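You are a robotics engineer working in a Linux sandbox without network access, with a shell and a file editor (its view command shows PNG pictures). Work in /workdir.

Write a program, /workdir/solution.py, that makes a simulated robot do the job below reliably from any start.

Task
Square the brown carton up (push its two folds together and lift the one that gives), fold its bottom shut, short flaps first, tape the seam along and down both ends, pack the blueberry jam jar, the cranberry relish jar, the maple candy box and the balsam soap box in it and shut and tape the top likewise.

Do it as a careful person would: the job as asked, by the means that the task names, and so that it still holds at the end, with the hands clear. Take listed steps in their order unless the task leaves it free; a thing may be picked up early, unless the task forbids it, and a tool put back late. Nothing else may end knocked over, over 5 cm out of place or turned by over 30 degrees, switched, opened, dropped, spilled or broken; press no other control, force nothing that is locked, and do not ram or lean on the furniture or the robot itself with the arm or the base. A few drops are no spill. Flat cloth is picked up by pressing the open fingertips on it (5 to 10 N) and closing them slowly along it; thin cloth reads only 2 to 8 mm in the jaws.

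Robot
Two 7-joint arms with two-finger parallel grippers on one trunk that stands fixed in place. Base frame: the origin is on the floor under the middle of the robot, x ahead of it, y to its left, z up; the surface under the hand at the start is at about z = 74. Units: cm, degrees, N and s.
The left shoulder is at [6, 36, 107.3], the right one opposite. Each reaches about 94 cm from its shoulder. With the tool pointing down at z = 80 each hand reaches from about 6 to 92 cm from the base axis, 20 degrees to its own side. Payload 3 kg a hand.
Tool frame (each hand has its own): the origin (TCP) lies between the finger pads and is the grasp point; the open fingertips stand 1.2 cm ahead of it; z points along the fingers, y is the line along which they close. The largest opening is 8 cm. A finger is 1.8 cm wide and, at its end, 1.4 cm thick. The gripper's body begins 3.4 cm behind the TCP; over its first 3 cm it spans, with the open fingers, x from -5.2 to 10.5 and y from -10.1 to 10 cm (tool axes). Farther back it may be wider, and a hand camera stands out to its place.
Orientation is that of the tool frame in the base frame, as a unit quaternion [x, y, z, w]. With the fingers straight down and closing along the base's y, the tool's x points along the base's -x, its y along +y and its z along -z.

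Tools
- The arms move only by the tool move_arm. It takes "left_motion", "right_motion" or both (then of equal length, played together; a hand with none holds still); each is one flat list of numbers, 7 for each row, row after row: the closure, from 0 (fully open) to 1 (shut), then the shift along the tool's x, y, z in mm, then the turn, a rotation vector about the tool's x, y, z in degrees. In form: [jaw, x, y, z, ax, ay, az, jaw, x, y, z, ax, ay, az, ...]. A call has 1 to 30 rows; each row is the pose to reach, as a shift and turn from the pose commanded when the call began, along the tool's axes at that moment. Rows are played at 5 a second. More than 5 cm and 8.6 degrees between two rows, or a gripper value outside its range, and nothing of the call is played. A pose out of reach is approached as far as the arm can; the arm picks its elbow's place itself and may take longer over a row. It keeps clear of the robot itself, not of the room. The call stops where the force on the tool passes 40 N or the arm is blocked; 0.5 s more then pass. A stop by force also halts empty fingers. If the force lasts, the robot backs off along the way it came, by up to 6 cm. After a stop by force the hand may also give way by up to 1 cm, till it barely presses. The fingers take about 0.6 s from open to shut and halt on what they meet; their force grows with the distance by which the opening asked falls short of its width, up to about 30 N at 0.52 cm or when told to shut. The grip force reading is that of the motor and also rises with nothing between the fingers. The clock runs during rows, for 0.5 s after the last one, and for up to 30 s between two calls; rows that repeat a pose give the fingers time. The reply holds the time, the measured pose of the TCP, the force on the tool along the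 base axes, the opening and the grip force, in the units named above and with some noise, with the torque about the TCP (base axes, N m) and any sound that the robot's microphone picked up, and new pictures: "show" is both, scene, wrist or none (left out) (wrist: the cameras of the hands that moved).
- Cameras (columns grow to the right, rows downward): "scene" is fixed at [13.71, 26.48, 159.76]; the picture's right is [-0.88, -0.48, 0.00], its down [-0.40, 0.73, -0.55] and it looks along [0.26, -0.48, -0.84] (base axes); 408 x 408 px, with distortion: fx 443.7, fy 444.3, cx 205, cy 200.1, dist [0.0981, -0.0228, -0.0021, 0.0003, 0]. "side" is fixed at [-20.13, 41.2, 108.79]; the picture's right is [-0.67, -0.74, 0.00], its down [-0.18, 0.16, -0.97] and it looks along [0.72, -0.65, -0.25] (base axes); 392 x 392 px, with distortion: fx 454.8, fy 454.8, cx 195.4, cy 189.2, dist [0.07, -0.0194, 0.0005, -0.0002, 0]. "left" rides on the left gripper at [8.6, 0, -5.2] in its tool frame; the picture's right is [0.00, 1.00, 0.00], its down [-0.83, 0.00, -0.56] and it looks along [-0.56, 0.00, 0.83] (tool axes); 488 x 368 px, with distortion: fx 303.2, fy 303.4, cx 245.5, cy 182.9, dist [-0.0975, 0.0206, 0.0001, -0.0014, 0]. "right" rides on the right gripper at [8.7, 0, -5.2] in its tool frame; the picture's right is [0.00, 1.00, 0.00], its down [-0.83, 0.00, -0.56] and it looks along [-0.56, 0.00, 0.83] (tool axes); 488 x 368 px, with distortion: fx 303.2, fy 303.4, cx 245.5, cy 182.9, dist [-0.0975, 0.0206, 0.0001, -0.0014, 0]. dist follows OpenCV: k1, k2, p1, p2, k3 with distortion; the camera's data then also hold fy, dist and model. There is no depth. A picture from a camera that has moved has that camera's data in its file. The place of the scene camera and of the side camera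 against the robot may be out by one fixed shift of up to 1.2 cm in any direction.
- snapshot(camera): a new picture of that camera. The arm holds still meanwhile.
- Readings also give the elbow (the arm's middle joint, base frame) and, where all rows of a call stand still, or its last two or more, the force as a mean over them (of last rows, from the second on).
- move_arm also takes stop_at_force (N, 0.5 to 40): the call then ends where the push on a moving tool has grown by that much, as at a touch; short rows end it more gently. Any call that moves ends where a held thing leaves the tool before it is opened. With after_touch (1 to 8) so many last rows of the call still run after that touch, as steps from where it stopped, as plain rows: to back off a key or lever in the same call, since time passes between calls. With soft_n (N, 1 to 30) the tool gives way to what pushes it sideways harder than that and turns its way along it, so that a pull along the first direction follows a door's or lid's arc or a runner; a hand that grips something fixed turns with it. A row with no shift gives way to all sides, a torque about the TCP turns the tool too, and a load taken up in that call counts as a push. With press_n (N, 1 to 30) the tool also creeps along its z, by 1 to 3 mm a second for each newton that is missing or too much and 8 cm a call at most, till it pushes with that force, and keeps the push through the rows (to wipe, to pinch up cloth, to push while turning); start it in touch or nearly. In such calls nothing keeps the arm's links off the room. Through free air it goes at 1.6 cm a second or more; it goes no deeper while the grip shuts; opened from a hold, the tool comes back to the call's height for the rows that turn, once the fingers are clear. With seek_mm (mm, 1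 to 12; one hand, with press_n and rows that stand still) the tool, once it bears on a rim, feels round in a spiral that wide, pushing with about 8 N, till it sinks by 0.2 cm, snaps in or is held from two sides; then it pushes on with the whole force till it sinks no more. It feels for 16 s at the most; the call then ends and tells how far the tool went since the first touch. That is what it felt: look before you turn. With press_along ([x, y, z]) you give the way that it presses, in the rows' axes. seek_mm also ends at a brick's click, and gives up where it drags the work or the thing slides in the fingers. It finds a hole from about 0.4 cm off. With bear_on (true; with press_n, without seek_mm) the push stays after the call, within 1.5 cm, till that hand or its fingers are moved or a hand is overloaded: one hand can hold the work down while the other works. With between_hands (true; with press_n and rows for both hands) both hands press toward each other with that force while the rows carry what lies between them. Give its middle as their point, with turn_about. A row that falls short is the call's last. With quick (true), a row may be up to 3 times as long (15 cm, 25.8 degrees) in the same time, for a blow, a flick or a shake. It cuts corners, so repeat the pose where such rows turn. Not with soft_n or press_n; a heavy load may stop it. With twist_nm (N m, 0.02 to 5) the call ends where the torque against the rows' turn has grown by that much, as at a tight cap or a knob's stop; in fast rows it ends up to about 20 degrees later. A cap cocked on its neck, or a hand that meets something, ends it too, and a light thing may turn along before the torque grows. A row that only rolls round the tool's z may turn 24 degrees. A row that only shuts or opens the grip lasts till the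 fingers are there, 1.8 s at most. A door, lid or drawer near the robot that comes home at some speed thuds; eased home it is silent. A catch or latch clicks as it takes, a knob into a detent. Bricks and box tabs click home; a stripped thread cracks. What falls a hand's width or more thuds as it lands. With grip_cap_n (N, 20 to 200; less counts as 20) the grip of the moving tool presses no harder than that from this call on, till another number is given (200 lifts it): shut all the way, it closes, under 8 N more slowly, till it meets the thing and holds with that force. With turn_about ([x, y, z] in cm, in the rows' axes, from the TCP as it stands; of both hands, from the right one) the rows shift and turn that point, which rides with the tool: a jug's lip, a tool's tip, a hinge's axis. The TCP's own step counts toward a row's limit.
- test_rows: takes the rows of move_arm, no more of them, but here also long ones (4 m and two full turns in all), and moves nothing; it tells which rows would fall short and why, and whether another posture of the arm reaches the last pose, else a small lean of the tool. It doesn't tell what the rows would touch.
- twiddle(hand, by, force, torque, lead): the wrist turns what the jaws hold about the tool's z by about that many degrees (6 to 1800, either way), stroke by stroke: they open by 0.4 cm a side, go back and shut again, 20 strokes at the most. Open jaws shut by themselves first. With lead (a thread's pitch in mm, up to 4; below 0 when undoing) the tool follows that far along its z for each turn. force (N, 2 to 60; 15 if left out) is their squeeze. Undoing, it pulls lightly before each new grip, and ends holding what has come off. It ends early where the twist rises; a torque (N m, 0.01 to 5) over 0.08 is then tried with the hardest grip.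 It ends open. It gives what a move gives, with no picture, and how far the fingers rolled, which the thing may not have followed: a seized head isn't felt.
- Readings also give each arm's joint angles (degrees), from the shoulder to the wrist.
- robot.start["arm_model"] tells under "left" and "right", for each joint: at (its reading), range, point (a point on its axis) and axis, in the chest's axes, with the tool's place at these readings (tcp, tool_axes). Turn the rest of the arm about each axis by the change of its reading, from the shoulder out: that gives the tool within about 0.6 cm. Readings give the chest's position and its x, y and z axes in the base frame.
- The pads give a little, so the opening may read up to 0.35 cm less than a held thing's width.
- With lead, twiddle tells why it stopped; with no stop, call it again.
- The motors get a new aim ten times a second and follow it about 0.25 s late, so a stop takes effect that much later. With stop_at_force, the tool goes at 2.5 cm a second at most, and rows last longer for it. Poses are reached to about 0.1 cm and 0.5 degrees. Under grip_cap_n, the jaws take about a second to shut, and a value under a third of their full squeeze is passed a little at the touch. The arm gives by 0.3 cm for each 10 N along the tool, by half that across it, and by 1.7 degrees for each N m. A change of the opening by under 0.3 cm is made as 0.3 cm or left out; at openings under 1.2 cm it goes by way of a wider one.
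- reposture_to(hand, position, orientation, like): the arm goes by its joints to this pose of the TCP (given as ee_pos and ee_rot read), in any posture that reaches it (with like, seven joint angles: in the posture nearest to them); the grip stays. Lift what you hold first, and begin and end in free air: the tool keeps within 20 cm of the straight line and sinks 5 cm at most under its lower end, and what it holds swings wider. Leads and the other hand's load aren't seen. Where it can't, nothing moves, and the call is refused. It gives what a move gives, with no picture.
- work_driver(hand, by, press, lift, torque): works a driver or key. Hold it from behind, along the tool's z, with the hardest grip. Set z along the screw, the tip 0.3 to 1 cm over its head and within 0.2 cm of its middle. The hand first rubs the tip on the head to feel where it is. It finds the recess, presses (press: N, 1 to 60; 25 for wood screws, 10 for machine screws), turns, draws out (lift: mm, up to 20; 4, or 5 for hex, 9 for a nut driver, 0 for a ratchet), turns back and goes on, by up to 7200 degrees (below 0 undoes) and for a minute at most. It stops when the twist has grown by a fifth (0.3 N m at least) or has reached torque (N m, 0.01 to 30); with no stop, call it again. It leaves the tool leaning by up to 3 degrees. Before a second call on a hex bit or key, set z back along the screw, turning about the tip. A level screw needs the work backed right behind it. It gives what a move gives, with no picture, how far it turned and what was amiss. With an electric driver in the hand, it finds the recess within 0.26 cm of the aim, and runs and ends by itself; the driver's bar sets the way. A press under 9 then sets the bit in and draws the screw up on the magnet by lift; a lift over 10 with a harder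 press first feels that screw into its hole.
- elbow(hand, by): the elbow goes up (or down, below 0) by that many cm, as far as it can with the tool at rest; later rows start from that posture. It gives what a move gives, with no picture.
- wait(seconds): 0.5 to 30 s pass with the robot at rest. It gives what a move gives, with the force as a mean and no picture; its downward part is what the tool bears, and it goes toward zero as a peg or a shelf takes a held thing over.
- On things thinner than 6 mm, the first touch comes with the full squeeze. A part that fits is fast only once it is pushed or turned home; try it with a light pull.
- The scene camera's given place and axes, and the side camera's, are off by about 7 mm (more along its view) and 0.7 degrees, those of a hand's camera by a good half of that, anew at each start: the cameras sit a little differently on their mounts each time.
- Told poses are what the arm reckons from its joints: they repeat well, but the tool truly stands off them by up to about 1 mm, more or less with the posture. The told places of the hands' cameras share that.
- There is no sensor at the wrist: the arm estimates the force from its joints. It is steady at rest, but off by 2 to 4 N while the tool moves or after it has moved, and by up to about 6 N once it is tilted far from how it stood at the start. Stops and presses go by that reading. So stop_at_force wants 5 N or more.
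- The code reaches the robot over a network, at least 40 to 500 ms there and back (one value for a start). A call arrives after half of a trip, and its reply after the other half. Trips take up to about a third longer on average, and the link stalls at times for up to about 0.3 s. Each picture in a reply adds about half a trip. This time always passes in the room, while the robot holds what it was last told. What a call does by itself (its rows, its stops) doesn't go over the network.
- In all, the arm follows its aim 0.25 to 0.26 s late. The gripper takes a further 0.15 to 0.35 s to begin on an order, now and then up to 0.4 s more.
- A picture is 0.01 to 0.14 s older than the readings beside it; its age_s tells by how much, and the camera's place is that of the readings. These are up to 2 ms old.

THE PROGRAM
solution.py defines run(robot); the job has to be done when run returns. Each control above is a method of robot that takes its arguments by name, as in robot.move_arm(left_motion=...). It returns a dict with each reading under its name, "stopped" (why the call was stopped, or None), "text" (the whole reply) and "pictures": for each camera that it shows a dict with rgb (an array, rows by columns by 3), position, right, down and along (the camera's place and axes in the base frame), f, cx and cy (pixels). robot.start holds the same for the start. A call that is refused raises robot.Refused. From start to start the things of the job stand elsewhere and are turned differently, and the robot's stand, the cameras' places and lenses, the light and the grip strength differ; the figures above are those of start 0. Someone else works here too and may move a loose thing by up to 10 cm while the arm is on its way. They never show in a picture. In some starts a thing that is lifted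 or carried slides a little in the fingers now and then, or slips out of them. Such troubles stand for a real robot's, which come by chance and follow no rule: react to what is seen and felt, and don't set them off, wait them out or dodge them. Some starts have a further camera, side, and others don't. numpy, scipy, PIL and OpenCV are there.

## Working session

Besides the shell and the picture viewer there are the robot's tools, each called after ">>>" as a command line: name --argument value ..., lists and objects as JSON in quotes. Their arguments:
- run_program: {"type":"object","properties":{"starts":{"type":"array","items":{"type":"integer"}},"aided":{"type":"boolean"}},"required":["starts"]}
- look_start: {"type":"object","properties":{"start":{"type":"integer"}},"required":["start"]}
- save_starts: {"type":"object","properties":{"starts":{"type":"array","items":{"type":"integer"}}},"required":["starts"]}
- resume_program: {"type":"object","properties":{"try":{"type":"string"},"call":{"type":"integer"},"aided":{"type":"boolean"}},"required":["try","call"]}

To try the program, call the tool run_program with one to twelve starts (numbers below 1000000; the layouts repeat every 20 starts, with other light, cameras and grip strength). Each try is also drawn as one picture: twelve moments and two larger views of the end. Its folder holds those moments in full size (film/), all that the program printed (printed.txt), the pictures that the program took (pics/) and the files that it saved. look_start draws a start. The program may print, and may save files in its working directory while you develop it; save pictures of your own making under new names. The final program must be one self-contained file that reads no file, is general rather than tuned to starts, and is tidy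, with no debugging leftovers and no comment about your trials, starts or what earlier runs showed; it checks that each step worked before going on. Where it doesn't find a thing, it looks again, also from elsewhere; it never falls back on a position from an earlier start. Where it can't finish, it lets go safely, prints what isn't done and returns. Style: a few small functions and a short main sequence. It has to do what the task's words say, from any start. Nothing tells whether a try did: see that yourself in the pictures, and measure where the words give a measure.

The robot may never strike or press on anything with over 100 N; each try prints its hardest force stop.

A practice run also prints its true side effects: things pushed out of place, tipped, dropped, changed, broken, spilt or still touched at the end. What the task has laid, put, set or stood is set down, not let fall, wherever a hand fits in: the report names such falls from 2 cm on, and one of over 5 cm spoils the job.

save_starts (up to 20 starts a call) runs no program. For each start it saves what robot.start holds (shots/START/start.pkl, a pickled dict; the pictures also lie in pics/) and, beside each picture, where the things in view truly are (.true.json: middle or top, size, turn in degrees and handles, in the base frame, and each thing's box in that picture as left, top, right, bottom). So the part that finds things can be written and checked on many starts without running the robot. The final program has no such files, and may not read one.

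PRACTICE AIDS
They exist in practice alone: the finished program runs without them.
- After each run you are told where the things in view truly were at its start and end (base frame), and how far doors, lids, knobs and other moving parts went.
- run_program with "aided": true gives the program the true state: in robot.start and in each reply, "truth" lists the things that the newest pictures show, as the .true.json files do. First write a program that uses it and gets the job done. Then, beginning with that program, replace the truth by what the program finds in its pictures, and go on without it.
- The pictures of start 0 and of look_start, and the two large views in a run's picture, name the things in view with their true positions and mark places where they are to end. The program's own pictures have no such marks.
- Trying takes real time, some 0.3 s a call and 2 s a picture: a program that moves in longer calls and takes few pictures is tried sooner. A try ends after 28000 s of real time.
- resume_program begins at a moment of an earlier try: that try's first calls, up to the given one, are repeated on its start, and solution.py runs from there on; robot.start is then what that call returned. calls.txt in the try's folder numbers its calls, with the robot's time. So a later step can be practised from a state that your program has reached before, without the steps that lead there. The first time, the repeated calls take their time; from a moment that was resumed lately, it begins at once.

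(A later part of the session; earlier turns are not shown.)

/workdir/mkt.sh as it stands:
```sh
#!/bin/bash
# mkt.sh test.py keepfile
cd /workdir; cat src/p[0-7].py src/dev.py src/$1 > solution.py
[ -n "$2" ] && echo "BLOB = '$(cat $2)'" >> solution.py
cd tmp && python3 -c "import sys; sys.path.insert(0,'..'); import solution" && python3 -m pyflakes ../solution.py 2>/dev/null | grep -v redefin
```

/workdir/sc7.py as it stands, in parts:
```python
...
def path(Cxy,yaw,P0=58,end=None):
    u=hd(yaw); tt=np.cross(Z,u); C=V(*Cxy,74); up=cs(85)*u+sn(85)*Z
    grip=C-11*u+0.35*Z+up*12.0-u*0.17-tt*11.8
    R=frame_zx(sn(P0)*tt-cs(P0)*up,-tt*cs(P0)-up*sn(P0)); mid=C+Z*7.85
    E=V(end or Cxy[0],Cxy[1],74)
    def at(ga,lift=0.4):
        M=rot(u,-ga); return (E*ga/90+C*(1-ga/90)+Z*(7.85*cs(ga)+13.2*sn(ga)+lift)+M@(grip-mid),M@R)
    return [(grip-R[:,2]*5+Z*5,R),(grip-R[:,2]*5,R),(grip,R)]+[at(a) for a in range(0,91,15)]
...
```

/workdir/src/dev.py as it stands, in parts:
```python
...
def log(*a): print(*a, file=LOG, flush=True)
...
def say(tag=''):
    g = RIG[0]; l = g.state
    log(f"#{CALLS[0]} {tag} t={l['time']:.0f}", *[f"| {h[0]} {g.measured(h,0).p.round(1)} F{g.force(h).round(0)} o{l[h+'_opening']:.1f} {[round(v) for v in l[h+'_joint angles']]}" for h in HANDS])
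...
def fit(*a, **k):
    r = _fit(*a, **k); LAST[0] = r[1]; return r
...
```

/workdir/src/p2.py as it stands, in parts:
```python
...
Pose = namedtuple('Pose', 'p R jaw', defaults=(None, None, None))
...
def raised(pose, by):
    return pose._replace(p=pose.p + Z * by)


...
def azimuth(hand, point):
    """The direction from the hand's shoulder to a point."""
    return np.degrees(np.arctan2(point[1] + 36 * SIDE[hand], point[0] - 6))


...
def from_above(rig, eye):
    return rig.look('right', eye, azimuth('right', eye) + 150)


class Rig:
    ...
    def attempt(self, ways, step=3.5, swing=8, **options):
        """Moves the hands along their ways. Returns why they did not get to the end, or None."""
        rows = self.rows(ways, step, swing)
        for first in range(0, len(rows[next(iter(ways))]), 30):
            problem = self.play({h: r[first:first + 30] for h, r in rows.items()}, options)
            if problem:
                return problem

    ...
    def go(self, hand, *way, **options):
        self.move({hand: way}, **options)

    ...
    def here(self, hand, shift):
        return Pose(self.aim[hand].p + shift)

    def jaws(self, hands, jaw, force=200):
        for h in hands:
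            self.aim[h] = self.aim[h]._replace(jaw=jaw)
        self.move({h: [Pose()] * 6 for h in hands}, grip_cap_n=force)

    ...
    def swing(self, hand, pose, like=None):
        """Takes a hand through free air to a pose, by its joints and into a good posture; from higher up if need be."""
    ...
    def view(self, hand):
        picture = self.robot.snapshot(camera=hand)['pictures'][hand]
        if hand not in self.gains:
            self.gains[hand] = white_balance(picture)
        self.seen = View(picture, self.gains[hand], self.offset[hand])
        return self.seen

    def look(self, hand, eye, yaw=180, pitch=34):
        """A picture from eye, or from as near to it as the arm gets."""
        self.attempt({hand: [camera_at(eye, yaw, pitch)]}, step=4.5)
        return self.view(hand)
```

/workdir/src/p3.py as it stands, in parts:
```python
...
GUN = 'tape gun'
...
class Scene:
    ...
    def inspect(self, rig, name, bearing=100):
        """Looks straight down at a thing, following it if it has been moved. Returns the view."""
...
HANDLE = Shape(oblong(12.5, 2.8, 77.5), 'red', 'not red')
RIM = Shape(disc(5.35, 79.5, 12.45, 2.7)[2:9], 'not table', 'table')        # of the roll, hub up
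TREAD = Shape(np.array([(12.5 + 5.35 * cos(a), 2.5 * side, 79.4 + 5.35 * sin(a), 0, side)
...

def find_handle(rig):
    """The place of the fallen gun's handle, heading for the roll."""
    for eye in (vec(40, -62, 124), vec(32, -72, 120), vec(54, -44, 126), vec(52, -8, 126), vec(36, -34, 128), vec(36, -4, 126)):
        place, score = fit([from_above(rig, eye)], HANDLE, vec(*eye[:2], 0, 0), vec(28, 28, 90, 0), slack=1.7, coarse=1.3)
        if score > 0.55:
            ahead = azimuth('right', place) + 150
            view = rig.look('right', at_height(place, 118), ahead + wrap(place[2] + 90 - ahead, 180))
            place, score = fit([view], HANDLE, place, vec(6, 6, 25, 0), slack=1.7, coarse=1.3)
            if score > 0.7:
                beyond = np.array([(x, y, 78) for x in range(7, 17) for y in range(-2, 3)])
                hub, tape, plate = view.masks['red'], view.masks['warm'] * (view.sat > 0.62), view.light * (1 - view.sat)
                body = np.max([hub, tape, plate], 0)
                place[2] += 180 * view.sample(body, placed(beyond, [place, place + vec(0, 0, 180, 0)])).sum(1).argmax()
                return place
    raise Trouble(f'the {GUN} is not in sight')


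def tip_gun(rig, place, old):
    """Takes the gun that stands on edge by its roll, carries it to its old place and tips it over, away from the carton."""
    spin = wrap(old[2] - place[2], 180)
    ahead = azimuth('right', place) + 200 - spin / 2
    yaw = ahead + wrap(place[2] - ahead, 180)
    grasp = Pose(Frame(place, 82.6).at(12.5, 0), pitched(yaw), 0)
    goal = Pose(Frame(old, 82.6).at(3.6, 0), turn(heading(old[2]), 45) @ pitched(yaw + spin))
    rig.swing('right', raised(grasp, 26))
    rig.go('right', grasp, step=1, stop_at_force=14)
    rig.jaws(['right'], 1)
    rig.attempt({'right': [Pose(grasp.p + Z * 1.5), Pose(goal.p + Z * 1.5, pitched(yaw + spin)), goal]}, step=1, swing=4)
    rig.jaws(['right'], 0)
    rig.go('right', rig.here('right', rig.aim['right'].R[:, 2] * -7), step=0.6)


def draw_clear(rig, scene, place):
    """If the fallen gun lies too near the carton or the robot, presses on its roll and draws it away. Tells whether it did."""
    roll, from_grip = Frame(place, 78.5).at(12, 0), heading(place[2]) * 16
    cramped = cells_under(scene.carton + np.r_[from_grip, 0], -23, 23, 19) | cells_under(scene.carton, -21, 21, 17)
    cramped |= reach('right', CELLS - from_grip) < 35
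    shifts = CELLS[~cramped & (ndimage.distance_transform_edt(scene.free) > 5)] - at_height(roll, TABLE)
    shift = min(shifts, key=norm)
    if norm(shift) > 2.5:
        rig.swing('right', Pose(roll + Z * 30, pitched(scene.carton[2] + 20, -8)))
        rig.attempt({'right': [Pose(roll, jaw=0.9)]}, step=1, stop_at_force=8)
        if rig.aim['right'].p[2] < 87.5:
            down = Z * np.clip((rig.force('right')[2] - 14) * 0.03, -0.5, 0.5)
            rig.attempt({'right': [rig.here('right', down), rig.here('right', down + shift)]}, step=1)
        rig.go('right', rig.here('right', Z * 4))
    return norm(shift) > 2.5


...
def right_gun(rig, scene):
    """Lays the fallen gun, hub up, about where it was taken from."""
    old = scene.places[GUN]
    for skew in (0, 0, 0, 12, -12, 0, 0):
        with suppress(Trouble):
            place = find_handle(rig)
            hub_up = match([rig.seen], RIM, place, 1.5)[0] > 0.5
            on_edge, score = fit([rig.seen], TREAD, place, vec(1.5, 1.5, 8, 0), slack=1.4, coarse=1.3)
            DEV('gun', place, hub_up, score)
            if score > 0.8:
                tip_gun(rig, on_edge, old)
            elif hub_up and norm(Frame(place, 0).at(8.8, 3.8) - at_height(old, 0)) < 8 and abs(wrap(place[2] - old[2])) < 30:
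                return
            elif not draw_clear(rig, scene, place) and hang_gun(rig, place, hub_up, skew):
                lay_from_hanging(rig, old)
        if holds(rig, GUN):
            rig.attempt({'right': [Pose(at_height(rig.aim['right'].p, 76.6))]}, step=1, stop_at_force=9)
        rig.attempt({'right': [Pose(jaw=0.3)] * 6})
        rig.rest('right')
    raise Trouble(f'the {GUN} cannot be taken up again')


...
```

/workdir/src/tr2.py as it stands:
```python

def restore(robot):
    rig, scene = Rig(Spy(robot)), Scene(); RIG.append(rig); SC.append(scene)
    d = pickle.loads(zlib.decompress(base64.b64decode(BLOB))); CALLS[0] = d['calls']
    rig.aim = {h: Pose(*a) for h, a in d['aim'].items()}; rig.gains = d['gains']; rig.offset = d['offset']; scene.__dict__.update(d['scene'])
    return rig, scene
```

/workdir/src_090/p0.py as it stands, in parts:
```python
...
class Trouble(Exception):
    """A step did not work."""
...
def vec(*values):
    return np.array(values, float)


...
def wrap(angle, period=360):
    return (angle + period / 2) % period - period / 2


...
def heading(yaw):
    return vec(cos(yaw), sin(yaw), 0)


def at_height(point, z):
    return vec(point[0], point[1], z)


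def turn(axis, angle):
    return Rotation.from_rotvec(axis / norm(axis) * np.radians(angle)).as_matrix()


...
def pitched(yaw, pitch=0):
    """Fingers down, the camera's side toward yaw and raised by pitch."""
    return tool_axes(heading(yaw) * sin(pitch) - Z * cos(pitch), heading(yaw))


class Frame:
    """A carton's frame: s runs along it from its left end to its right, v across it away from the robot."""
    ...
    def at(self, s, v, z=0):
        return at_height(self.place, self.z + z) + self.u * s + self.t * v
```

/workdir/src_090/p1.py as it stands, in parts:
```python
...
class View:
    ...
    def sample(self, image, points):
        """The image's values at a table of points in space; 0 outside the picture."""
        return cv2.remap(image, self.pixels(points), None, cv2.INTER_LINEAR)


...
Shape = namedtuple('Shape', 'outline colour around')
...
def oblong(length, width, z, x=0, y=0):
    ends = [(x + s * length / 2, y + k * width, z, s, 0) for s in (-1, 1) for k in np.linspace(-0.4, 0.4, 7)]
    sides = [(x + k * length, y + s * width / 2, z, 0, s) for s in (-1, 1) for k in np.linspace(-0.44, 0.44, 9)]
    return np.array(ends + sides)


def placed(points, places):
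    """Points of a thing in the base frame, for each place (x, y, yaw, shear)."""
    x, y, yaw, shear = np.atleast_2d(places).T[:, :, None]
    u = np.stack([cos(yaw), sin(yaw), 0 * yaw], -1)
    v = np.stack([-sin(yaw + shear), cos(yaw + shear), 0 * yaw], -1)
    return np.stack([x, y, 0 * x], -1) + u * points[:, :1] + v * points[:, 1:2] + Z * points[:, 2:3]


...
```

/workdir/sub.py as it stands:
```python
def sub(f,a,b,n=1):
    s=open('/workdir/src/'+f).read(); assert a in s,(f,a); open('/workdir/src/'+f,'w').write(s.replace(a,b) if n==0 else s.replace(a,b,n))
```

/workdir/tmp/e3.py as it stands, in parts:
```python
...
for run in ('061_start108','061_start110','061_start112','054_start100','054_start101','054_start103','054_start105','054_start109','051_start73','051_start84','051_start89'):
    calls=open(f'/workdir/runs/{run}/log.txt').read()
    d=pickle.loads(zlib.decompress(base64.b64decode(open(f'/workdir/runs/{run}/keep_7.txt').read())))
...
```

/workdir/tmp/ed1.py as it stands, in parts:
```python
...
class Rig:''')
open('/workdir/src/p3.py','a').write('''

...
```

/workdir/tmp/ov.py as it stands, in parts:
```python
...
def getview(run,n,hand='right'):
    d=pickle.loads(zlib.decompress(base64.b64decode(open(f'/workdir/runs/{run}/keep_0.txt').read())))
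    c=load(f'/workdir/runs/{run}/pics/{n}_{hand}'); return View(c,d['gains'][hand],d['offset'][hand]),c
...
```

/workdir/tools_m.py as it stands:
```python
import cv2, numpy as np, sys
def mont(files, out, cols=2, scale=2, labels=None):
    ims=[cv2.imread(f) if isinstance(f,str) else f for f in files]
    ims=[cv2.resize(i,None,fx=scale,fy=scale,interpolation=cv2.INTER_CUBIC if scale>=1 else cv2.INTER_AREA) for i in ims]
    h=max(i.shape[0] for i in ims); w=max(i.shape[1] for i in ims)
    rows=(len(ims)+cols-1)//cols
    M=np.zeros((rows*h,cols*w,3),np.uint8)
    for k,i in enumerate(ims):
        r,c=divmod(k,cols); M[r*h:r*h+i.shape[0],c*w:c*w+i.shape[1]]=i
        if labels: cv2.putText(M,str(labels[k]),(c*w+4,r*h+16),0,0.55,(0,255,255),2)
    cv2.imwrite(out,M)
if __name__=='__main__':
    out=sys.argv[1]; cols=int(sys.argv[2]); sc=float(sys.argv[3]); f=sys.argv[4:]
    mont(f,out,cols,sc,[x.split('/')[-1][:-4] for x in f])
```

```bash
cd /workdir; for s in 501 509; do echo == $s; tac runs/093_start$s/log.txt | sed '/^DROP/q' | tac | head -30 | cut -c1-200; done; grep -h -B1 "^    gun" runs/09[23]_start*/log.txt | grep -v "^--" | paste - - | grep ", 90)" | sed 's/\s\+/ /g' | cut -c1-150 | awk '!s[$9$10$11]++' | head -40
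```

```text
== 501
DROP 0.9523209467763547
#217 handle [ 46.73 -44.32 274.26   0.  ] 0.99 ([47.1, -52.5, 78.9], -87.0, 90)
    gun [ 46.73 -44.32 274.26   0.  ] False 1.0
  !219 move_arm in ['right_gun', 'tip_gun'] stopped in row 26 (right hand): the force on the tool changed by as much as was asked
#226 handle [ 46.81 -43.44 274.18   0.  ] 0.99 ([47.2, -51.5, 78.9], -87.0, 90)
    gun [ 46.81 -43.44 274.18   0.  ] False 1.0
  !228 move_arm in ['right_gun', 'tip_gun'] stopped in row 27 (right hand): the force on the tool changed by as much as was asked
#235 handle [ 46.84 -42.56 -86.8    0.  ] 0.99 ([47.2, -51.2, 78.9], -87.0, 90)
    gun [ 46.84 -42.56 -86.8    0.  ] False 1.0
  !237 move_arm in ['right_gun', 'tip_gun'] stopped in row 26 (right hand): the force on the tool changed by as much as was asked
#244 handle [ 46.91 -42.06 -85.65   0.  ] 0.98 ([47.3, -50.1, 78.9], -87.0, 90)
    gun [ 46.91 -42.06 -85.65   0.  ] False 1.0
  !246 move_arm in ['right_gun', 'tip_gun'] stopped in row 26 (right hand): the force on the tool changed by as much as was asked
#253 handle [ 47.   -41.98 -86.87   0.  ] 1.0 ([47.4, -50.1, 78.9], -87.0, 90)
    gun [ 47.   -41.98 -86.87   0.  ] False 1.0
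  !255 move_arm in ['right_gun', 'tip_gun'] stopped in row 27 (right hand): the force on the tool changed by as much as was asked
#262 handle [ 47.03 -40.94 -85.56   0.  ] 0.99 ([47.5, -49.1, 78.9], -86.0, 90)
    gun [ 47.03 -40.94 -85.56   0.  ] False 1.0
  !264 move_arm in ['right_gun', 'tip_gun'] stopped in row 27 (right hand): the force on the tool changed by as much as was asked
#271 handle [ 47.25 -39.98 -85.27   0.  ] 0.99 ([47.6, -48.1, 78.9], -87.0, 90)
    gun [ 47.25 -39.98 -85.27   0.  ] False 1.0
  !273 move_arm in ['right_gun', 'tip_gun'] stopped in row 27 (right hand): the force on the tool passed its limit at 40 N (the readings are from after the stop)
", line 1538, in run
    right_gun(rig, scene); scene.inspect(rig, GUN); print('ok', CALLS[0]); rig.rest('right')
    ~~~~~~~~~^^^^^^^^^^^^
  File "solution.py", line 739, in right_gun
    raise Trouble(f'the {GUN} cannot be taken up again')
<run_path>.Trouble: the tape gun cannot be taken up again

#276 END t=658 | l [ 46.  22. 110.] F[ 2.  0. -1.] o8.0 [22, -23, -3, 138, -1, 65, 20] | r [ 46. -56. 110.] F[-1.  0. -1.] o5.6 [0, -20, -24, 134, -9, 65, -19]
== 509
DROP 1.9285536702162691
", line 1538, in run
    right_gun(rig, scene); scene.inspect(rig, GUN); print('ok', CALLS[0]); rig.rest('right')
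    ~~~~~~~~~^^^^^^^^^^^^
  File "solution.py", line 739, in right_gun
    raise Trouble(f'the {GUN} cannot be taken up again')
<run_path>.Trouble: the tape gun cannot be taken up again

#556 END t=1087 | l [ 46.  22. 110.] F[-1.  0. -1.] o8.0 [21, -23, -2, 138, -1, 65, 20] | r [ 46.  -55.9 110. ] F[-0. -1.  2.] o5.6 [-1, -20, -24, 134, -9, 65, -19]
#191 handle [ 47.77 -45.03 -75.58 0. ] 0.71 ([48.8, -48.1, 82.7], -70.0, 90) gun [ 47.77 -45.03 -75.58 0. ] False 0.91988605
#380 handle [ 27.34 -36.38 -26.96 0. ] 0.99 ([34.5, -40.2, 78.9], -27.0, 90) gun [ 27.34 -36.38 -26.96 0. ] False 1.0
#393 handle [ 27.15 -36.42 -27.1 0. ] 1.0 ([34.5, -40.2, 78.9], -27.0, 90) gun [ 27.15 -36.42 -27.1 0. ] False 1.0
#406 handle [ 27.18 -36.41 -25.69 0. ] 0.98 ([34.5, -40.2, 78.9], -27.0, 90) gun [ 27.18 -36.41 -25.69 0. ] False 1.0
#303 handle [ 46.57 -45.22 259.56 0. ] 0.71 ([45.7, -48.6, 82.7], -98.0, 90) gun [ 46.57 -45.22 259.56 0. ] False 0.9166053
#145 handle [ 46.27 -40.71 257.84 0. ] 0.7 ([45.3, -43.6, 82.7], -99.0, 90) gun [ 46.27 -40.71 257.84 0. ] False 0.89105594
#245 handle [ 34.59 -54.35 -3.5 0. ] 0.99 ([42.7, -55.1, 78.9], -5.0, 90) gun [ 34.59 -54.35 -3.5 0. ] False 1.0
#209 handle [ 63.66 -33.74 204.5 0. ] 1.0 ([56.0, -37.2, 78.9], -156.0, 90) gun [ 63.66 -33.74 204.5 0. ] False 0.7979975
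#224 handle [ 66.08 -32.38 219.11 0. ] 1.0 ([59.3, -37.9, 78.9], -141.0, 90) gun [ 66.08 -32.38 219.11 0. ] False 1.0
#237 handle [ 66.44 -32.31 218.95 0. ] 1.0 ([59.7, -37.7, 78.9], -141.0, 90) gun [ 66.44 -32.31 218.95 0. ] False 1.0
#250 handle [ 67.05 -31.58 221.18 0. ] 1.0 ([60.6, -37.2, 78.9], -139.0, 90) gun [ 67.05 -31.58 221.18 0. ] False 1.0
#217 handle [ 46.73 -44.32 274.26 0. ] 0.99 ([47.1, -52.5, 78.9], -87.0, 90) gun [ 46.73 -44.32 274.26 0. ] False 1.0
#226 handle [ 46.81 -43.44 274.18 0. ] 0.99 ([47.2, -51.5, 78.9], -87.0, 90) gun [ 46.81 -43.44 274.18 0. ] False 1.0
#235 handle [ 46.84 -42.56 -86.8 0. ] 0.99 ([47.2, -51.2, 78.9], -87.0, 90) gun [ 46.84 -42.56 -86.8 0. ] False 1.0
#244 handle [ 46.91 -42.06 -85.65 0. ] 0.98 ([47.3, -50.1, 78.9], -87.0, 90) gun [ 46.91 -42.06 -85.65 0. ] False 1.0
#253 handle [ 47. -41.98 -86.87 0. ] 1.0 ([47.4, -50.1, 78.9], -87.0, 90) gun [ 47. -41.98 -86.87 0. ] False 1.0
#262 handle [ 47.03 -40.94 -85.56 0. ] 0.99 ([47.5, -49.1, 78.9], -86.0, 90) gun [ 47.03 -40.94 -85.56 0. ] False 1.0
#271 handle [ 47.25 -39.98 -85.27 0. ] 0.99 ([47.6, -48.1, 78.9], -87.0, 90) gun [ 47.25 -39.98 -85.27 0. ] False 1.0
#238 handle [ 50.1 -45.51 272.76 0. ] 1.0 ([50.6, -53.8, 78.9], -86.0, 90) gun [ 50.1 -45.51 272.76 0. ] False 1.0
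#247 handle [ 50.22 -44.19 -87.41 0. ] 1.0 ([50.7, -52.5, 78.9], -87.0, 90) gun [ 50.22 -44.19 -87.41 0. ] False 1.0
#374 handle [ 52.83 -25.96 270.12 0. ] 1.0 ([52.9, -34.4, 78.9], -90.0, 90) gun [ 52.83 -25.96 270.12 0. ] False 0.92653507
#241 handle [ 27.28 -51.77 7.05 0. ] 0.99 ([35.5, -50.9, 78.9], 6.0, 90) gun [ 27.28 -51.77 7.05 0. ] False 0.99999905
#293 handle [ 56.31 -24.97 255.87 0. ] 1.0 ([54.2, -33.2, 78.9], -105.0, 90) gun [ 56.31 -24.97 255.87 0. ] False 0.891199
```

```bash
cd /workdir; cat tmp/ov.py; ls runs/093_start509/pics/*_right.png | tail -11 | xargs -n1 basename | tr '\n' ' '; python3 tools_m.py tmp/a.png 4 0.6 $(ls runs/093_start509/pics/*_right.png | tail -10) $(ls runs/093_start501/pics/*_right.png | tail -2)
```

```text
import sys; sys.path.insert(0,'/workdir')
import os; os.chdir('/workdir/tmp')
from solution import *
from tools_c import load
def getview(run,n,hand='right'):
    d=pickle.loads(zlib.decompress(base64.b64decode(open(f'/workdir/runs/{run}/keep_0.txt').read())))
    c=load(f'/workdir/runs/{run}/pics/{n}_{hand}'); return View(c,d['gains'][hand],d['offset'][hand]),c
def draw(v,c,shape,place,k=2):
    im=cv2.resize(c['rgb'][:,:,::-1].copy(),None,fx=k,fy=k)
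    m=cv2.resize(v.masks[shape.colour],None,fx=k,fy=k)>0.5
    im[m^ndimage.binary_erosion(m)]=(255,0,255)
    for p in v.pixels(placed(shape.outline[:,:3],place))[0]: cv2.circle(im,(int(p[0]*k+k/2),int(p[1]*k+k/2)),2,(0,255,0),-1)
    return im
if __name__=='__main__':
    out=[]
    for run,n,g in (('050_start71',327,vec(43.9,-20.5,-107,0)),('050_start64',310,vec(43,-23.3,-105,0))):
        v,c=getview(run,n); p,s=fit([v],SPREAD,g,vec(12,12,30,0)); print(p,s); out.append(draw(v,c,SPREAD,p))
    cv2.imwrite('/workdir/tmp/a.png',np.hstack(out))
584_right.png 589_right.png 591_right.png 593_right.png 595_right.png 597_right.png 599_right.png 601_right.png 603_right.png 605_right.png 607_right.png 
```

View /workdir/tmp/a.png

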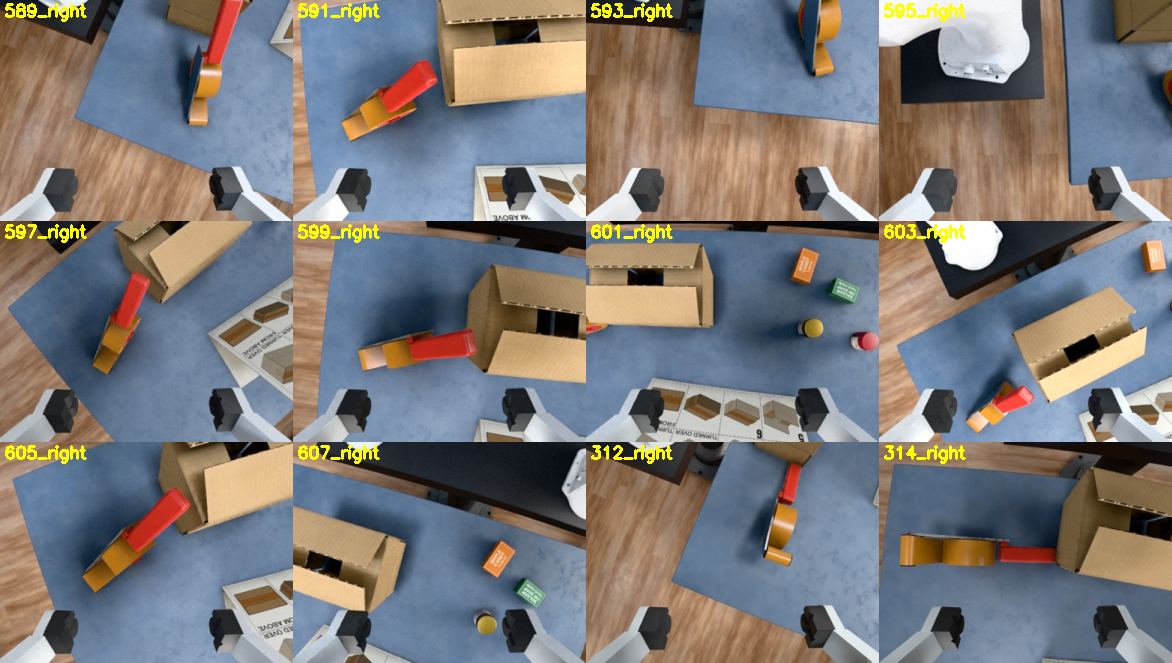

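```bash
cd /workdir; python3 - <<'E'
from sub import sub
sub('p3.py','''RIM = Shape(''','''COCKED = Shape(np.array([(x, y, z - 1.1 * x, *out) for x, y, z, *out in oblong(9.5, 3, 91)]), 'red', 'not red')     # sticking up
RIM = Shape(''')
s=open('src/p3.py').read()
a=s.index('def find_handle'); b=s.index('def draw_clear')
s=s[:a]+'''def find_handle(rig):
    """The place of the fallen gun's handle, heading for the roll, and whether it sticks up."""
    def best(view, guess, spread):
        found = [(*fit([view], shape, guess, spread, slack=1.7, coarse=1.3), shape is COCKED) for shape in (HANDLE, COCKED)]
        return max(found, key=lambda one: one[1])

    for eye in (vec(40, -62, 124), vec(32, -72, 120), vec(54, -44, 126), vec(52, -8, 126), vec(36, -34, 128), vec(36, -4, 126)):
        place, score, _ = best(from_above(rig, eye), vec(*eye[:2], 0, 0), vec(28, 28, 180, 0))
        if score > 0.55:
            ahead = azimuth('right', place) + 150
            view = rig.look('right', at_height(place, 118), ahead + wrap(place[2] + 90 - ahead, 180))
            place, score, cocked = best(view, place, vec(7, 7, 180, 0))
            if score > 0.7:
                beyond = np.array([(x, y, 78) for x in range(7, 17) for y in range(-2, 3)])
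                hub, tape, plate = view.masks['red'], view.masks['warm'] * (view.sat > 0.62), view.light * (1 - view.sat)
                body = np.max([hub, tape, plate], 0)
                place[2] += 180 * view.sample(body, placed(beyond, [place, place + vec(0, 0, 180, 0)])).sum(1).argmax()
                return place, cocked
    raise Trouble(f'the {GUN} is not in sight')


def tip_gun(rig, scene, place, to_roll):
    """Takes the gun that stands on edge by its roll, turns it clear of the carton and tips it over at its old place."""
    old, over_handle = scene.places[GUN], abs(wrap(place[2] - azimuth('right', place) - 47)) < 158      # the wrist's range
    grasp = Pose(Frame(place, 82.8).at(to_roll, 0), pitched(place[2] + 180 * over_handle), 0)
    clear, goal, R = Frame(scene.carton, 84.3).at(33, 14), Frame(old, 82.8).at(3.6, 0), pitched(old[2] + 180)
    rig.swing('right', raised(grasp, 26))
    rig.attempt({'right': [grasp]}, step=1, stop_at_force=12)
    if rig.aim['right'].p[2] < 85:
        rig.jaws(['right'], 1)
        rig.attempt({'right': [Pose(grasp.p + Z * 1.5), Pose(clear), Pose(R=R), Pose(goal + Z * 1.5),
                               Pose(goal, turn(heading(old[2]), 45) @ R)]}, step=1, swing=4)
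        rig.jaws(['right'], 0)
        rig.go('right', rig.here('right', rig.aim['right'].R[:, 2] * -7), step=0.6)


'''+s[b:]
open('src/p3.py','w').write(s)
sub('p3.py','''            place = find_handle(rig)
''','''            place, cocked = find_handle(rig)
''')
sub('p3.py','''            if score > 0.8:
                tip_gun(rig, on_edge, old)
''','''            if cocked:
                tip_gun(rig, scene, place, 0)       # the hand presses the handle down, and the roll comes under it
            elif score > 0.75:
                tip_gun(rig, scene, on_edge, 12.5)
''')
E
./mkd.sh; cat > tmp/q2.py <<'E'
from ov import *
import glob,re
for run in sorted(os.path.basename(p) for p in glob.glob('/workdir/runs/09[23]_start*')):
    calls=[l.split() for l in open(f'/workdir/runs/{run}/calls.txt') if l[0].isdigit()]
    snaps=[int(c[0]) for c in calls if c[-1]=='snapshot']
    pics=[os.path.basename(p)[:-4] for p in sorted(glob.glob(f'/workdir/runs/{run}/pics/*.png')) if not os.path.basename(p).startswith('000')]
    assert len(pics)==len(snaps),(run,len(pics),len(snaps))
    txt=open(f'/workdir/runs/{run}/log.txt').read(); pr=re.findall(r'drop \S+ #(\d+) (\(.*?\)) ->',open(f'/workdir/runs/{run}/printed.txt').read())
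    for n,truth in pr:
        i=snaps.index(int(n)); out=[]
        for p in pics[i+1:i+(8 if '82.7' in truth else 3)]:
            v,c=getview(run,p[:3]); near=abs(v.eye[2]-118)<0.5
            r=[fit([v],sh,vec(*v.eye[:2],0,0),vec(7,7,180,0) if near else vec(28,28,180,0),slack=1.7,coarse=1.3) for sh in (HANDLE,COCKED)]
            out.append(f"{'N' if near else 'f'} {r[0][1]:.2f}/{r[1][1]:.2f}"+(f" ({r[1][0][0]:.1f},{r[1][0][1]:.1f},{wrap(r[1][0][2]):.0f})" if r[1][1]>max(r[0][1],.5) else ''))
        print(run[:3],run[-3:],truth,' | '.join(out))
E
cd tmp; python3 q2.py; grep -h -B1 "^    gun" ../runs/09[23]_start*/log.txt | grep -v "^--" | paste - - | grep -v ", 90)" | awk '{print $NF}' | sort -n | tail -4
```

```text
0.62338144
0.623887
0.6277864
0.62963474Traceback (most recent call last):
  File "/workdir/tmp/q2.py", line 12, in <module>
    v,c=getview(run,p[:3]); near=abs(v.eye[2]-118)<0.5
        ~~~~~~~^^^^^^^^^^^
  File "/workdir/tmp/ov.py", line 6, in getview
    d=pickle.loads(zlib.decompress(base64.b64decode(open(f'/workdir/runs/{run}/keep_0.txt').read())))
                                                    ~~~~^^^^^^^^^^^^^^^^^^^^^^^^^^^^^^^^^^^
FileNotFoundError: [Errno 2] No such file or directory: '/workdir/runs/092_start501/keep_0.txt'
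```

```bash
cd /workdir/tmp; sed -i "s|open(f'/workdir/runs/{run}/keep_0.txt')|open(sorted(__import__('glob').glob(f'/workdir/runs/{run}/keep_*.txt'))[0])|" ov.py; timeout 550 python3 q2.py
```

```text
092 501 ([42.5, -57.6, 76.9], 24.0, 0) f 0.96/0.85 | N 0.95/0.82
092 501 ([59.4, -47.5, 76.7], -102.0, 176) f 0.71/0.82 (55.6,-46.8,50) | N 0.96/0.76
092 501 ([35.4, -38.7, 76.7], -21.0, 174) f 0.49/0.31 | f 0.01/0.01
092 502 ([48.8, -48.1, 82.7], -70.0, 90) f 0.68/0.78 (47.4,-47.3,75) | N 0.70/0.97 (47.1,-44.1,-72) | f 0.05/0.09 | f 0.68/0.99 (47.1,-44.2,-73) | N 0.71/0.99 (47.3,-44.2,-75) | f 0.82/0.79 | N 0.98/0.81
092 502 ([49.7, -38.6, 76.9], -127.0, 0) f 0.71/0.98 (47.0,-46.6,67) | N 0.98/0.84
092 502 ([41.0, -54.3, 76.9], 1.0, 0) f 0.99/0.76 | N 0.98/0.79
092 502 ([34.5, -40.2, 78.9], -27.0, 90) f 0.34/0.50 | f 0.00/0.00
092 502 ([39.7, -59.5, 76.9], 9.0, 0) f 0.97/0.75 | N 0.97/0.78
092 504 ([32.1, -58.9, 76.9], 6.0, 0) f 0.96/0.73 | N 0.96/0.80
092 504 ([49.2, -65.5, 76.9], 42.0, 0) f 0.99/0.88 | N 0.97/0.86
092 504 ([45.7, -48.6, 82.7], -98.0, 90) f 0.59/0.78 (45.5,-47.6,70) | N 0.70/0.96 (46.1,-44.3,-104) | f 0.40/0.30 | f 0.71/0.98 (46.2,-44.1,-101) | N 0.56/1.00 (46.1,-44.6,-103) | f 0.50/0.78 (51.8,18.6,86) | f 0.75/0.98 (46.1,-44.4,-100)
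092 504 ([42.7, -57.9, 76.9], 14.0, 0) f 0.97/0.85 | N 0.97/0.82
092 504 ([37.0, -39.4, 76.7], -10.0, 176) f 0.49/0.59 (32.1,-43.8,135) | f 0.56/0.63 (8.8,-58.1,145)
092 507 ([30.6, -52.5, 76.9], -22.0, 0) f 0.97/0.79 | N 0.95/0.81
092 507 ([51.2, -57.4, 76.9], 9.0, 0) f 0.96/0.87 | N 0.96/0.81
092 507 ([34.1, -31.7, 79.2], 3.0, 125) f 0.30/0.39 | f 0.58/0.42
092 509 ([43.8, -42.3, 76.7], -25.0, 176) f 0.66/0.75 (37.1,-44.4,123) | N 0.94/0.73
092 511 ([45.3, -43.6, 82.7], -99.0, 90) f 0.69/0.78 (44.9,-43.9,75) | N 0.70/0.98 (45.9,-39.2,-104) | f 0.44/0.78 (64.9,-61.7,-0) | f 0.27/0.37 | f 0.71/0.81 (68.5,-56.2,-34) | N 0.96/0.72 | f 0.97/0.88
092 511 ([38.8, -40.4, 76.7], -1.0, 175) f 0.79/0.72 | N 0.95/0.75
092 511 ([35.9, -49.2, 76.9], -9.0, 0) f 0.86/0.88 (39.5,-51.7,91) | N 0.97/0.82
092 511 ([46.0, -56.6, 76.9], -8.0, 0) f 0.98/0.86 | N 0.97/0.77
092 511 ([45.5, -57.0, 76.9], -1.0, 0) f 0.98/0.86 | N 0.97/0.82
092 514 ([50.6, -58.1, 76.9], 32.0, 0) f 0.98/0.78 | N 0.96/0.84
092 514 ([50.6, -58.1, 86.9], 32.0, 0) f 0.51/0.56 (20.6,-72.8,-154) | f 0.44/0.24
092 519 ([48.6, -62.5, 76.9], -4.0, 0) f 0.96/0.83 | N 0.96/0.76
092 519 ([56.0, -37.2, 78.9], -156.0, 90) f 0.64/0.52 | N 1.00/0.94
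092 519 ([49.5, -62.8, 86.9], -2.0, 0) f 0.09/0.04 | f 0.07/0.04
093 501 ([43.5, -60.1, 76.9], 27.0, 0) f 0.96/0.84 | N 0.95/0.82
093 501 ([47.1, -52.5, 78.9], -87.0, 90) f 0.98/0.83 | N 0.98/0.94
093 504 ([43.9, -61.0, 76.9], 42.0, 0) f 0.97/0.86 | N 0.96/0.84
093 504 ([44.4, -51.3, 76.7], -5.0, 176) f 0.97/0.91 | N 0.96/0.75
093 504 ([47.7, -60.9, 76.9], 57.0, 0) f 0.98/0.87 | N 0.96/0.76
093 504 ([44.1, -55.3, 76.9], -102.0, 0) f 0.95/0.74 | N 0.98/0.83
093 504 ([28.1, -52.8, 76.9], -41.0, 0) f 0.97/0.80 | N 0.97/0.76
093 506 ([47.6, -63.9, 76.9], 5.0, 0) f 0.97/0.85 | N 0.96/0.80
093 506 ([52.4, -59.9, 76.7], -15.0, 175) f 0.95/0.83 | N 0.95/0.72
093 506 ([58.2, -62.8, 76.9], 6.0, 0) f 0.96/0.86 | N 0.96/0.76
093 506 ([59.9, -56.8, 92.3], 57.0, 79) f 0.49/0.39 | f 0.48/0.29
093 507 ([47.1, -56.0, 76.9], 13.0, 0) f 0.97/0.84 | N 0.96/0.81
093 507 ([50.6, -53.8, 78.9], -86.0, 90) f 0.99/0.87 | N 1.00/0.95
093 507 ([47.7, -62.9, 76.9], 60.0, 0) f 0.99/0.88 | N 0.96/0.81
093 507 ([52.9, -34.4, 78.9], -90.0, 90) f 0.37/0.77 (49.8,-38.6,67) | f 0.54/0.50
093 507 ([38.8, -51.7, 76.9], -59.0, 0) f 0.97/0.75 | N 0.97/0.79
093 509 ([47.0, -64.8, 76.9], 55.0, 0) f 0.97/0.77 | N 0.95/0.80
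093 509 ([35.5, -50.9, 78.9], 6.0, 90) f 1.00/0.86 | N 0.99/0.97
093 509 ([47.0, -59.3, 76.9], 16.0, 0) f 0.96/0.84 | N 0.95/0.79
093 509 ([41.3, -55.7, 76.9], -92.0, 0) f 0.96/0.74 | N 0.97/0.83
093 509 ([49.4, -46.8, 82.7], -70.0, 90) f 0.69/0.78 (47.5,-46.5,74) | N 0.67/0.93 (47.7,-42.4,-75) | f 0.77/0.54 | N 0.00/0.00 | f 0.59/0.97 (47.7,-42.5,-74) | N 0.69/1.00 (47.8,-43.0,-75) | f 0.14/0.78 (53.0,18.8,86)
093 514 ([46.5, -62.0, 76.9], 44.0, 0) f 0.98/0.84 | N 0.96/0.76
093 514 ([40.3, -52.5, 76.9], -98.0, 0) f 0.98/0.77 | N 0.97/0.79
093 514 ([50.7, -56.8, 76.9], 40.0, 0) f 0.97/0.86 | N 0.96/0.84
093 514 ([54.2, -33.2, 78.9], -105.0, 90) f 0.61/0.70 (51.4,-37.1,60) | N 0.01/0.00
093 514 ([57.8, -52.6, 76.9], 175.0, 0) f 0.99/0.88 | N 0.97/0.82
093 519 ([44.6, -58.6, 76.9], 6.0, 0) f 0.96/0.84 | N 0.95/0.81
093 519 ([53.4, -60.7, 80.9], 3.0, 0) f 0.00/0.00 | f 0.47/0.48
```

```bash
cd /workdir; python3 - <<'E'
s=open('src/p3.py').read()
a=s.index('def find_handle'); b=s.index('def tip_gun')
s=s[:a]+'''def find_handle(rig):
    """The place of the fallen gun's handle, heading for the roll, and whether it sticks up."""
    for eye in (vec(40, -62, 124), vec(32, -72, 120), vec(54, -44, 126), vec(52, -8, 126), vec(36, -34, 128), vec(36, -4, 126)):
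        place, score = fit([from_above(rig, eye)], HANDLE, vec(*eye[:2], 0, 0), vec(28, 28, 90, 0), slack=1.7, coarse=1.3)
        if score < 0.55:
            continue
        ahead = azimuth('right', place) + 150
        view = rig.look('right', at_height(place, 118), ahead + wrap(place[2] + 90 - ahead, 180))
        place, score = fit([view], HANDLE, place, vec(6, 6, 25, 0), slack=1.7, coarse=1.3)
        if score > 0.8:
            beyond = np.array([(x, y, 78) for x in range(7, 17) for y in range(-2, 3)])
            hub, tape, plate = view.masks['red'], view.masks['warm'] * (view.sat > 0.62), view.light * (1 - view.sat)
            body = np.max([hub, tape, plate], 0)
            place[2] += 180 * view.sample(body, placed(beyond, [place, place + vec(0, 0, 180, 0)])).sum(1).argmax()
            return place, False
        place, score = fit([view], COCKED, place, vec(7, 7, 180, 0), slack=1.7, coarse=1.3)
        if score > 0.88:
            return place, True
    raise Trouble(f'the {GUN} is not in sight')


'''+s[b:]
open('src/p3.py','w').write(s)
E
cat src/tr2.py > src/t21.py; python3 - <<'E'
blobs=[open(f'/workdir/runs/{r}.txt').read() for r in ('093_start501/keep_11','093_start509/keep_14','092_start504/keep_14','092_start509/keep_10','092_start519/keep_11','093_start507/keep_13','092_start502/keep_13')]
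open('/workdir/src/t21.py','a').write(f'''BLOBS = {blobs!r}
def run(robot):
    global BLOB
    BLOB = BLOBS[PICK]
    rig, scene = restore(robot)
    try:
        right_gun(rig, scene); scene.inspect(rig, GUN); print('righted', CALLS[0], scene.places[GUN], scene.gun_home)
    except Trouble:
        print(traceback.format_exc()[-100:]); say('END')
''')
import pickle,zlib,base64
print([pickle.loads(zlib.decompress(base64.b64decode(b)))['calls'] for b in blobs])
E
for x in "093_start501 213" "093_start509 397" "092_start504 408" "092_start509 181" "092_start519 205" "093_start507 366" "092_start502 372"; do set -- $x; grep "^$2 " runs/$1/calls.txt; done
```

```text
[213, 397, 408, 181, 205, 366, 372]
213 466.1 s snapshot
397 841.6 s snapshot
408 848.2 s snapshot
181 380.0 s snapshot
205 444.4 s snapshot
366 830.5 s snapshot
372 895.9 s snapshot
```

```bash
cd /workdir; sed -i 's/BLOBS\[PICK\]/BLOBS[int(np.argmin(abs(vec(466.1, 841.6, 848.2, 380, 444.4, 830.5, 895.9) - robot.start["time"])))]/' src/t21.py; ./mkt.sh t21.py
```

```text
(no output)
```

>>> resume_program --try "093_start501" --call 213 --aided true

```text
start 501: the program ran to its end; ended at 521 s after 20 calls; force stops 0; side effects: none; picture: runs/094_start501/film.png
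truly, at the start (base frame, cm): brown carton middle [42.3, -18.6, 74.2], turned -62.0 degrees; blueberry jam jar middle [59.3, 10.3, 76.8], turned 61.0 degrees; brown carton inside top [37.9, -20.9, 81.8], turned -62.0 degrees; cranberry relish jar middle [57.9, 22.2, 76.8], turned -40.0 degrees; maple candy box middle [43.4, 9.3, 75.5], turned 104.0 degrees; balsam soap box middle [40.8, 21.1, 75.5], turned 179.0 degrees; brown carton back top flap middle [57.7, -27.4, 75.1], turned to 0.0 degrees (shut 90.0, open 0.0); brown carton back wall middle [49.4, -31.8, 75.1], turned to 178.0 degrees (shut 90.0, open 0.0); carton leaflet middle [82.2, -12.3, 87.3], turned -91.0 degrees; brown carton front top flap middle [50.6, -14.2, 74.2], turned to 0.0 degrees (shut 90.0, open 0.0); brown carton back bottom flap middle [41.1, -36.3, 75.1], turned to 0.0 degrees (shut 90.0, open 0.0); brown carton left top flap middle [48.6, -11.3, 74.8], turned to 0.0 degrees (shut 90.0, open 0.0); red tape gun middle [47.3, -52.2, 76.9], turned 12.0 degrees; brown carton left wall middle [40.7, -15.5, 74.8], turned to 2.0 degrees (shut 90.0, open 0.0); brown carton front bottom flap middle [34.0, -23.0, 74.2], turned to 0.0 degrees (shut 90.0, open 0.0); brown carton left bottom flap middle [32.7, -19.8, 74.8], turned to 0.0 degrees (shut 90.0, open 0.0)
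truly, at the end (base frame, cm): brown carton middle [34.8, -23.4, 87.1], turned -103.0 degrees; blueberry jam jar middle [59.3, 10.3, 76.8], turned 61.0 degrees; brown carton inside top [42.3, -25.2, 92.1], turned -103.0 degrees; cranberry relish jar middle [57.9, 22.2, 76.8], turned -40.0 degrees; maple candy box middle [49.0, 32.0, 75.5], turned 104.0 degrees; balsam soap box middle [40.8, 21.1, 75.5], turned 179.0 degrees; red tape gun middle [51.9, -58.3, 76.9], turned 3.0 degrees; brown carton right wall middle [39.9, -35.8, 87.1], turned to 92.3 degrees (shut 90.0, open 0.0); brown carton right bottom flap middle [40.6, -32.0, 92.0], turned to 95.0 degrees (shut 90.0, open 0.0); brown carton right top flap middle [39.9, -35.7, 78.2], turned to 1.5 degrees (shut 90.0, open 0.0); brown carton back bottom flap middle [47.0, -25.6, 95.0], turned to 53.3 degrees (shut 90.0, open 0.0); brown carton back wall middle [49.9, -26.3, 87.1], turned to 87.7 degrees (shut 90.0, open 0.0); brown carton back top flap middle [49.9, -26.3, 77.8], turned to 1.1 degrees (shut 90.0, open 0.0); brown carton front bottom flap middle [37.8, -24.1, 95.0], turned to 53.3 degrees (shut 90.0, open 0.0); brown carton left wall middle [44.9, -14.0, 87.1], turned to 92.3 degrees (shut 90.0, open 0.0); brown carton left bottom flap middle [44.2, -17.7, 92.0], turned to 94.7 degrees (shut 90.0, open 0.0)
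truly, parts that move: brown carton back top flap turns from 90 (shut) to 0 (open) degrees: 0 at the start, 0 to 1.7 on the way, 1.1 at the end; brown carton back wall turns from 90 (shut) to 0 (open) degrees: 178 at the start, 45 to 178 on the way, 87.7 at the end; brown carton front top flap turns from 90 (shut) to 0 (open) degrees: 0 at the start, -0.3 to 1.2 on the way, 0.3 at the end; brown carton back bottom flap turns from 90 (shut) to 0 (open) degrees: 0 at the start, 0 to 90.4 on the way, 53.3 at the end; brown carton left top flap turns from 90 (shut) to 0 (open) degrees: 0 at the start, 0 to 0 on the way, 0 at the end; brown carton left wall turns from 90 (shut) to 0 (open) degrees: 2 at the start, 2 to 135 on the way, 92.3 at the end; brown carton front bottom flap turns from 90 (shut) to 0 (open) degrees: 0 at the start, 0 to 90.4 on the way, 53.3 at the end; brown carton left bottom flap turns from 90 (shut) to 0 (open) degrees: 0 at the start, -0.4 to 155.7 on the way, 94.7 at the end
righted 233 [ 51.99 -58.19   2.6    0.  ] [ 47.31 -52.21  12.08   0.  ]
```

>>> resume_program --try "093_start509" --call 397 --aided true

```text
start 509: the program ran to its end; ended at 1019 s after 63 calls; force stops 0; side effects: none; picture: runs/095_start509/film.png
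truly, at the start (base frame, cm): brown carton middle [38.8, -10.1, 74.2], turned -11.0 degrees; blueberry jam jar middle [50.5, 13.7, 76.8], turned -41.0 degrees; brown carton inside top [37.9, -15.0, 81.8], turned -11.0 degrees; cranberry relish jar middle [53.7, 30.1, 76.8], turned 58.0 degrees; maple candy box middle [32.8, 12.5, 75.5], turned 161.0 degrees; balsam soap box middle [39.4, 24.3, 75.5], turned -111.0 degrees; brown carton back wall middle [53.5, -13.0, 75.1], turned to 178.0 degrees (shut 90.0, open 0.0); brown carton right wall middle [57.0, -13.7, 74.4], turned to 2.0 degrees (shut 90.0, open 0.0); brown carton back bottom flap middle [51.7, -22.2, 75.1], turned to 0.0 degrees (shut 90.0, open 0.0); brown carton back top flap middle [55.4, -3.8, 75.1], turned to 0.0 degrees (shut 90.0, open 0.0); brown carton right bottom flap middle [55.2, -22.5, 74.4], turned to -0.0 degrees (shut 90.0, open 0.0); brown carton right top flap middle [58.7, -4.9, 74.4], turned to -0.0 degrees (shut 90.0, open 0.0); carton leaflet middle [77.7, -10.6, 87.3], turned -97.0 degrees; brown carton front bottom flap middle [37.0, -19.3, 74.2], turned to 0.0 degrees (shut 90.0, open 0.0); brown carton left wall middle [35.4, -9.4, 74.8], turned to 2.0 degrees (shut 90.0, open 0.0); brown carton front top flap middle [40.7, -0.9, 74.2], turned to 0.0 degrees (shut 90.0, open 0.0)
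truly, at the end (base frame, cm): brown carton middle [36.5, -23.7, 87.1], turned -81.0 degrees; blueberry jam jar middle [50.5, 13.7, 76.8], turned -41.0 degrees; brown carton inside top [44.1, -22.5, 92.1], turned -81.0 degrees; cranberry relish jar middle [53.7, 30.1, 76.8], turned 58.0 degrees; maple candy box middle [32.8, 12.5, 75.5], turned 161.0 degrees; balsam soap box middle [39.4, 24.3, 75.5], turned -111.0 degrees; red tape gun middle [49.3, -45.5, 82.4], turned -75.0 degrees; brown carton right bottom flap middle [45.5, -30.1, 92.1], turned to 93.0 degrees (shut 90.0, open 0.0); brown carton right wall middle [46.0, -33.9, 87.1], turned to 87.4 degrees (shut 90.0, open 0.0); brown carton front bottom flap middle [39.3, -23.3, 95.3], turned to 47.6 degrees (shut 90.0, open 0.0); brown carton back bottom flap middle [48.8, -22.4, 95.0], turned to 53.3 degrees (shut 90.0, open 0.0); brown carton right top flap middle [46.0, -33.9, 78.2], turned to -0.0 degrees (shut 90.0, open 0.0); brown carton left wall middle [42.4, -11.8, 87.1], turned to 87.4 degrees (shut 90.0, open 0.0); brown carton back wall middle [51.8, -21.9, 87.1], turned to 92.6 degrees (shut 90.0, open 0.0); brown carton left bottom flap middle [42.8, -15.6, 92.0], turned to 94.7 degrees (shut 90.0, open 0.0)
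truly, parts that move: brown carton back wall turns from 90 (shut) to 0 (open) degrees: 178 at the start, 45 to 178 on the way, 92.6 at the end; brown carton right wall turns from 90 (shut) to 0 (open) degrees: 2 at the start, 2 to 135 on the way, 87.4 at the end; brown carton back bottom flap turns from 90 (shut) to 0 (open) degrees: 0 at the start, 0 to 90.4 on the way, 53.3 at the end; brown carton back top flap turns from 90 (shut) to 0 (open) degrees: 0 at the start, -0.3 to 2.2 on the way, 0.7 at the end; brown carton right bottom flap turns from 90 (shut) to 0 (open) degrees: -0 at the start, -0.1 to 152.8 on the way, 93 at the end; brown carton right top flap turns from 90 (shut) to 0 (open) degrees: -0 at the start, -0 to -0 on the way, -0 at the end; brown carton front bottom flap turns from 90 (shut) to 0 (open) degrees: 0 at the start, 0 to 90.4 on the way, 47.6 at the end; brown carton left wall turns from 90 (shut) to 0 (open) degrees: 2 at the start, 2 to 135 on the way, 87.4 at the end
le(f'the {GUN} cannot be taken up again')
<run_path>.Trouble: the tape gun cannot be taken up again
```

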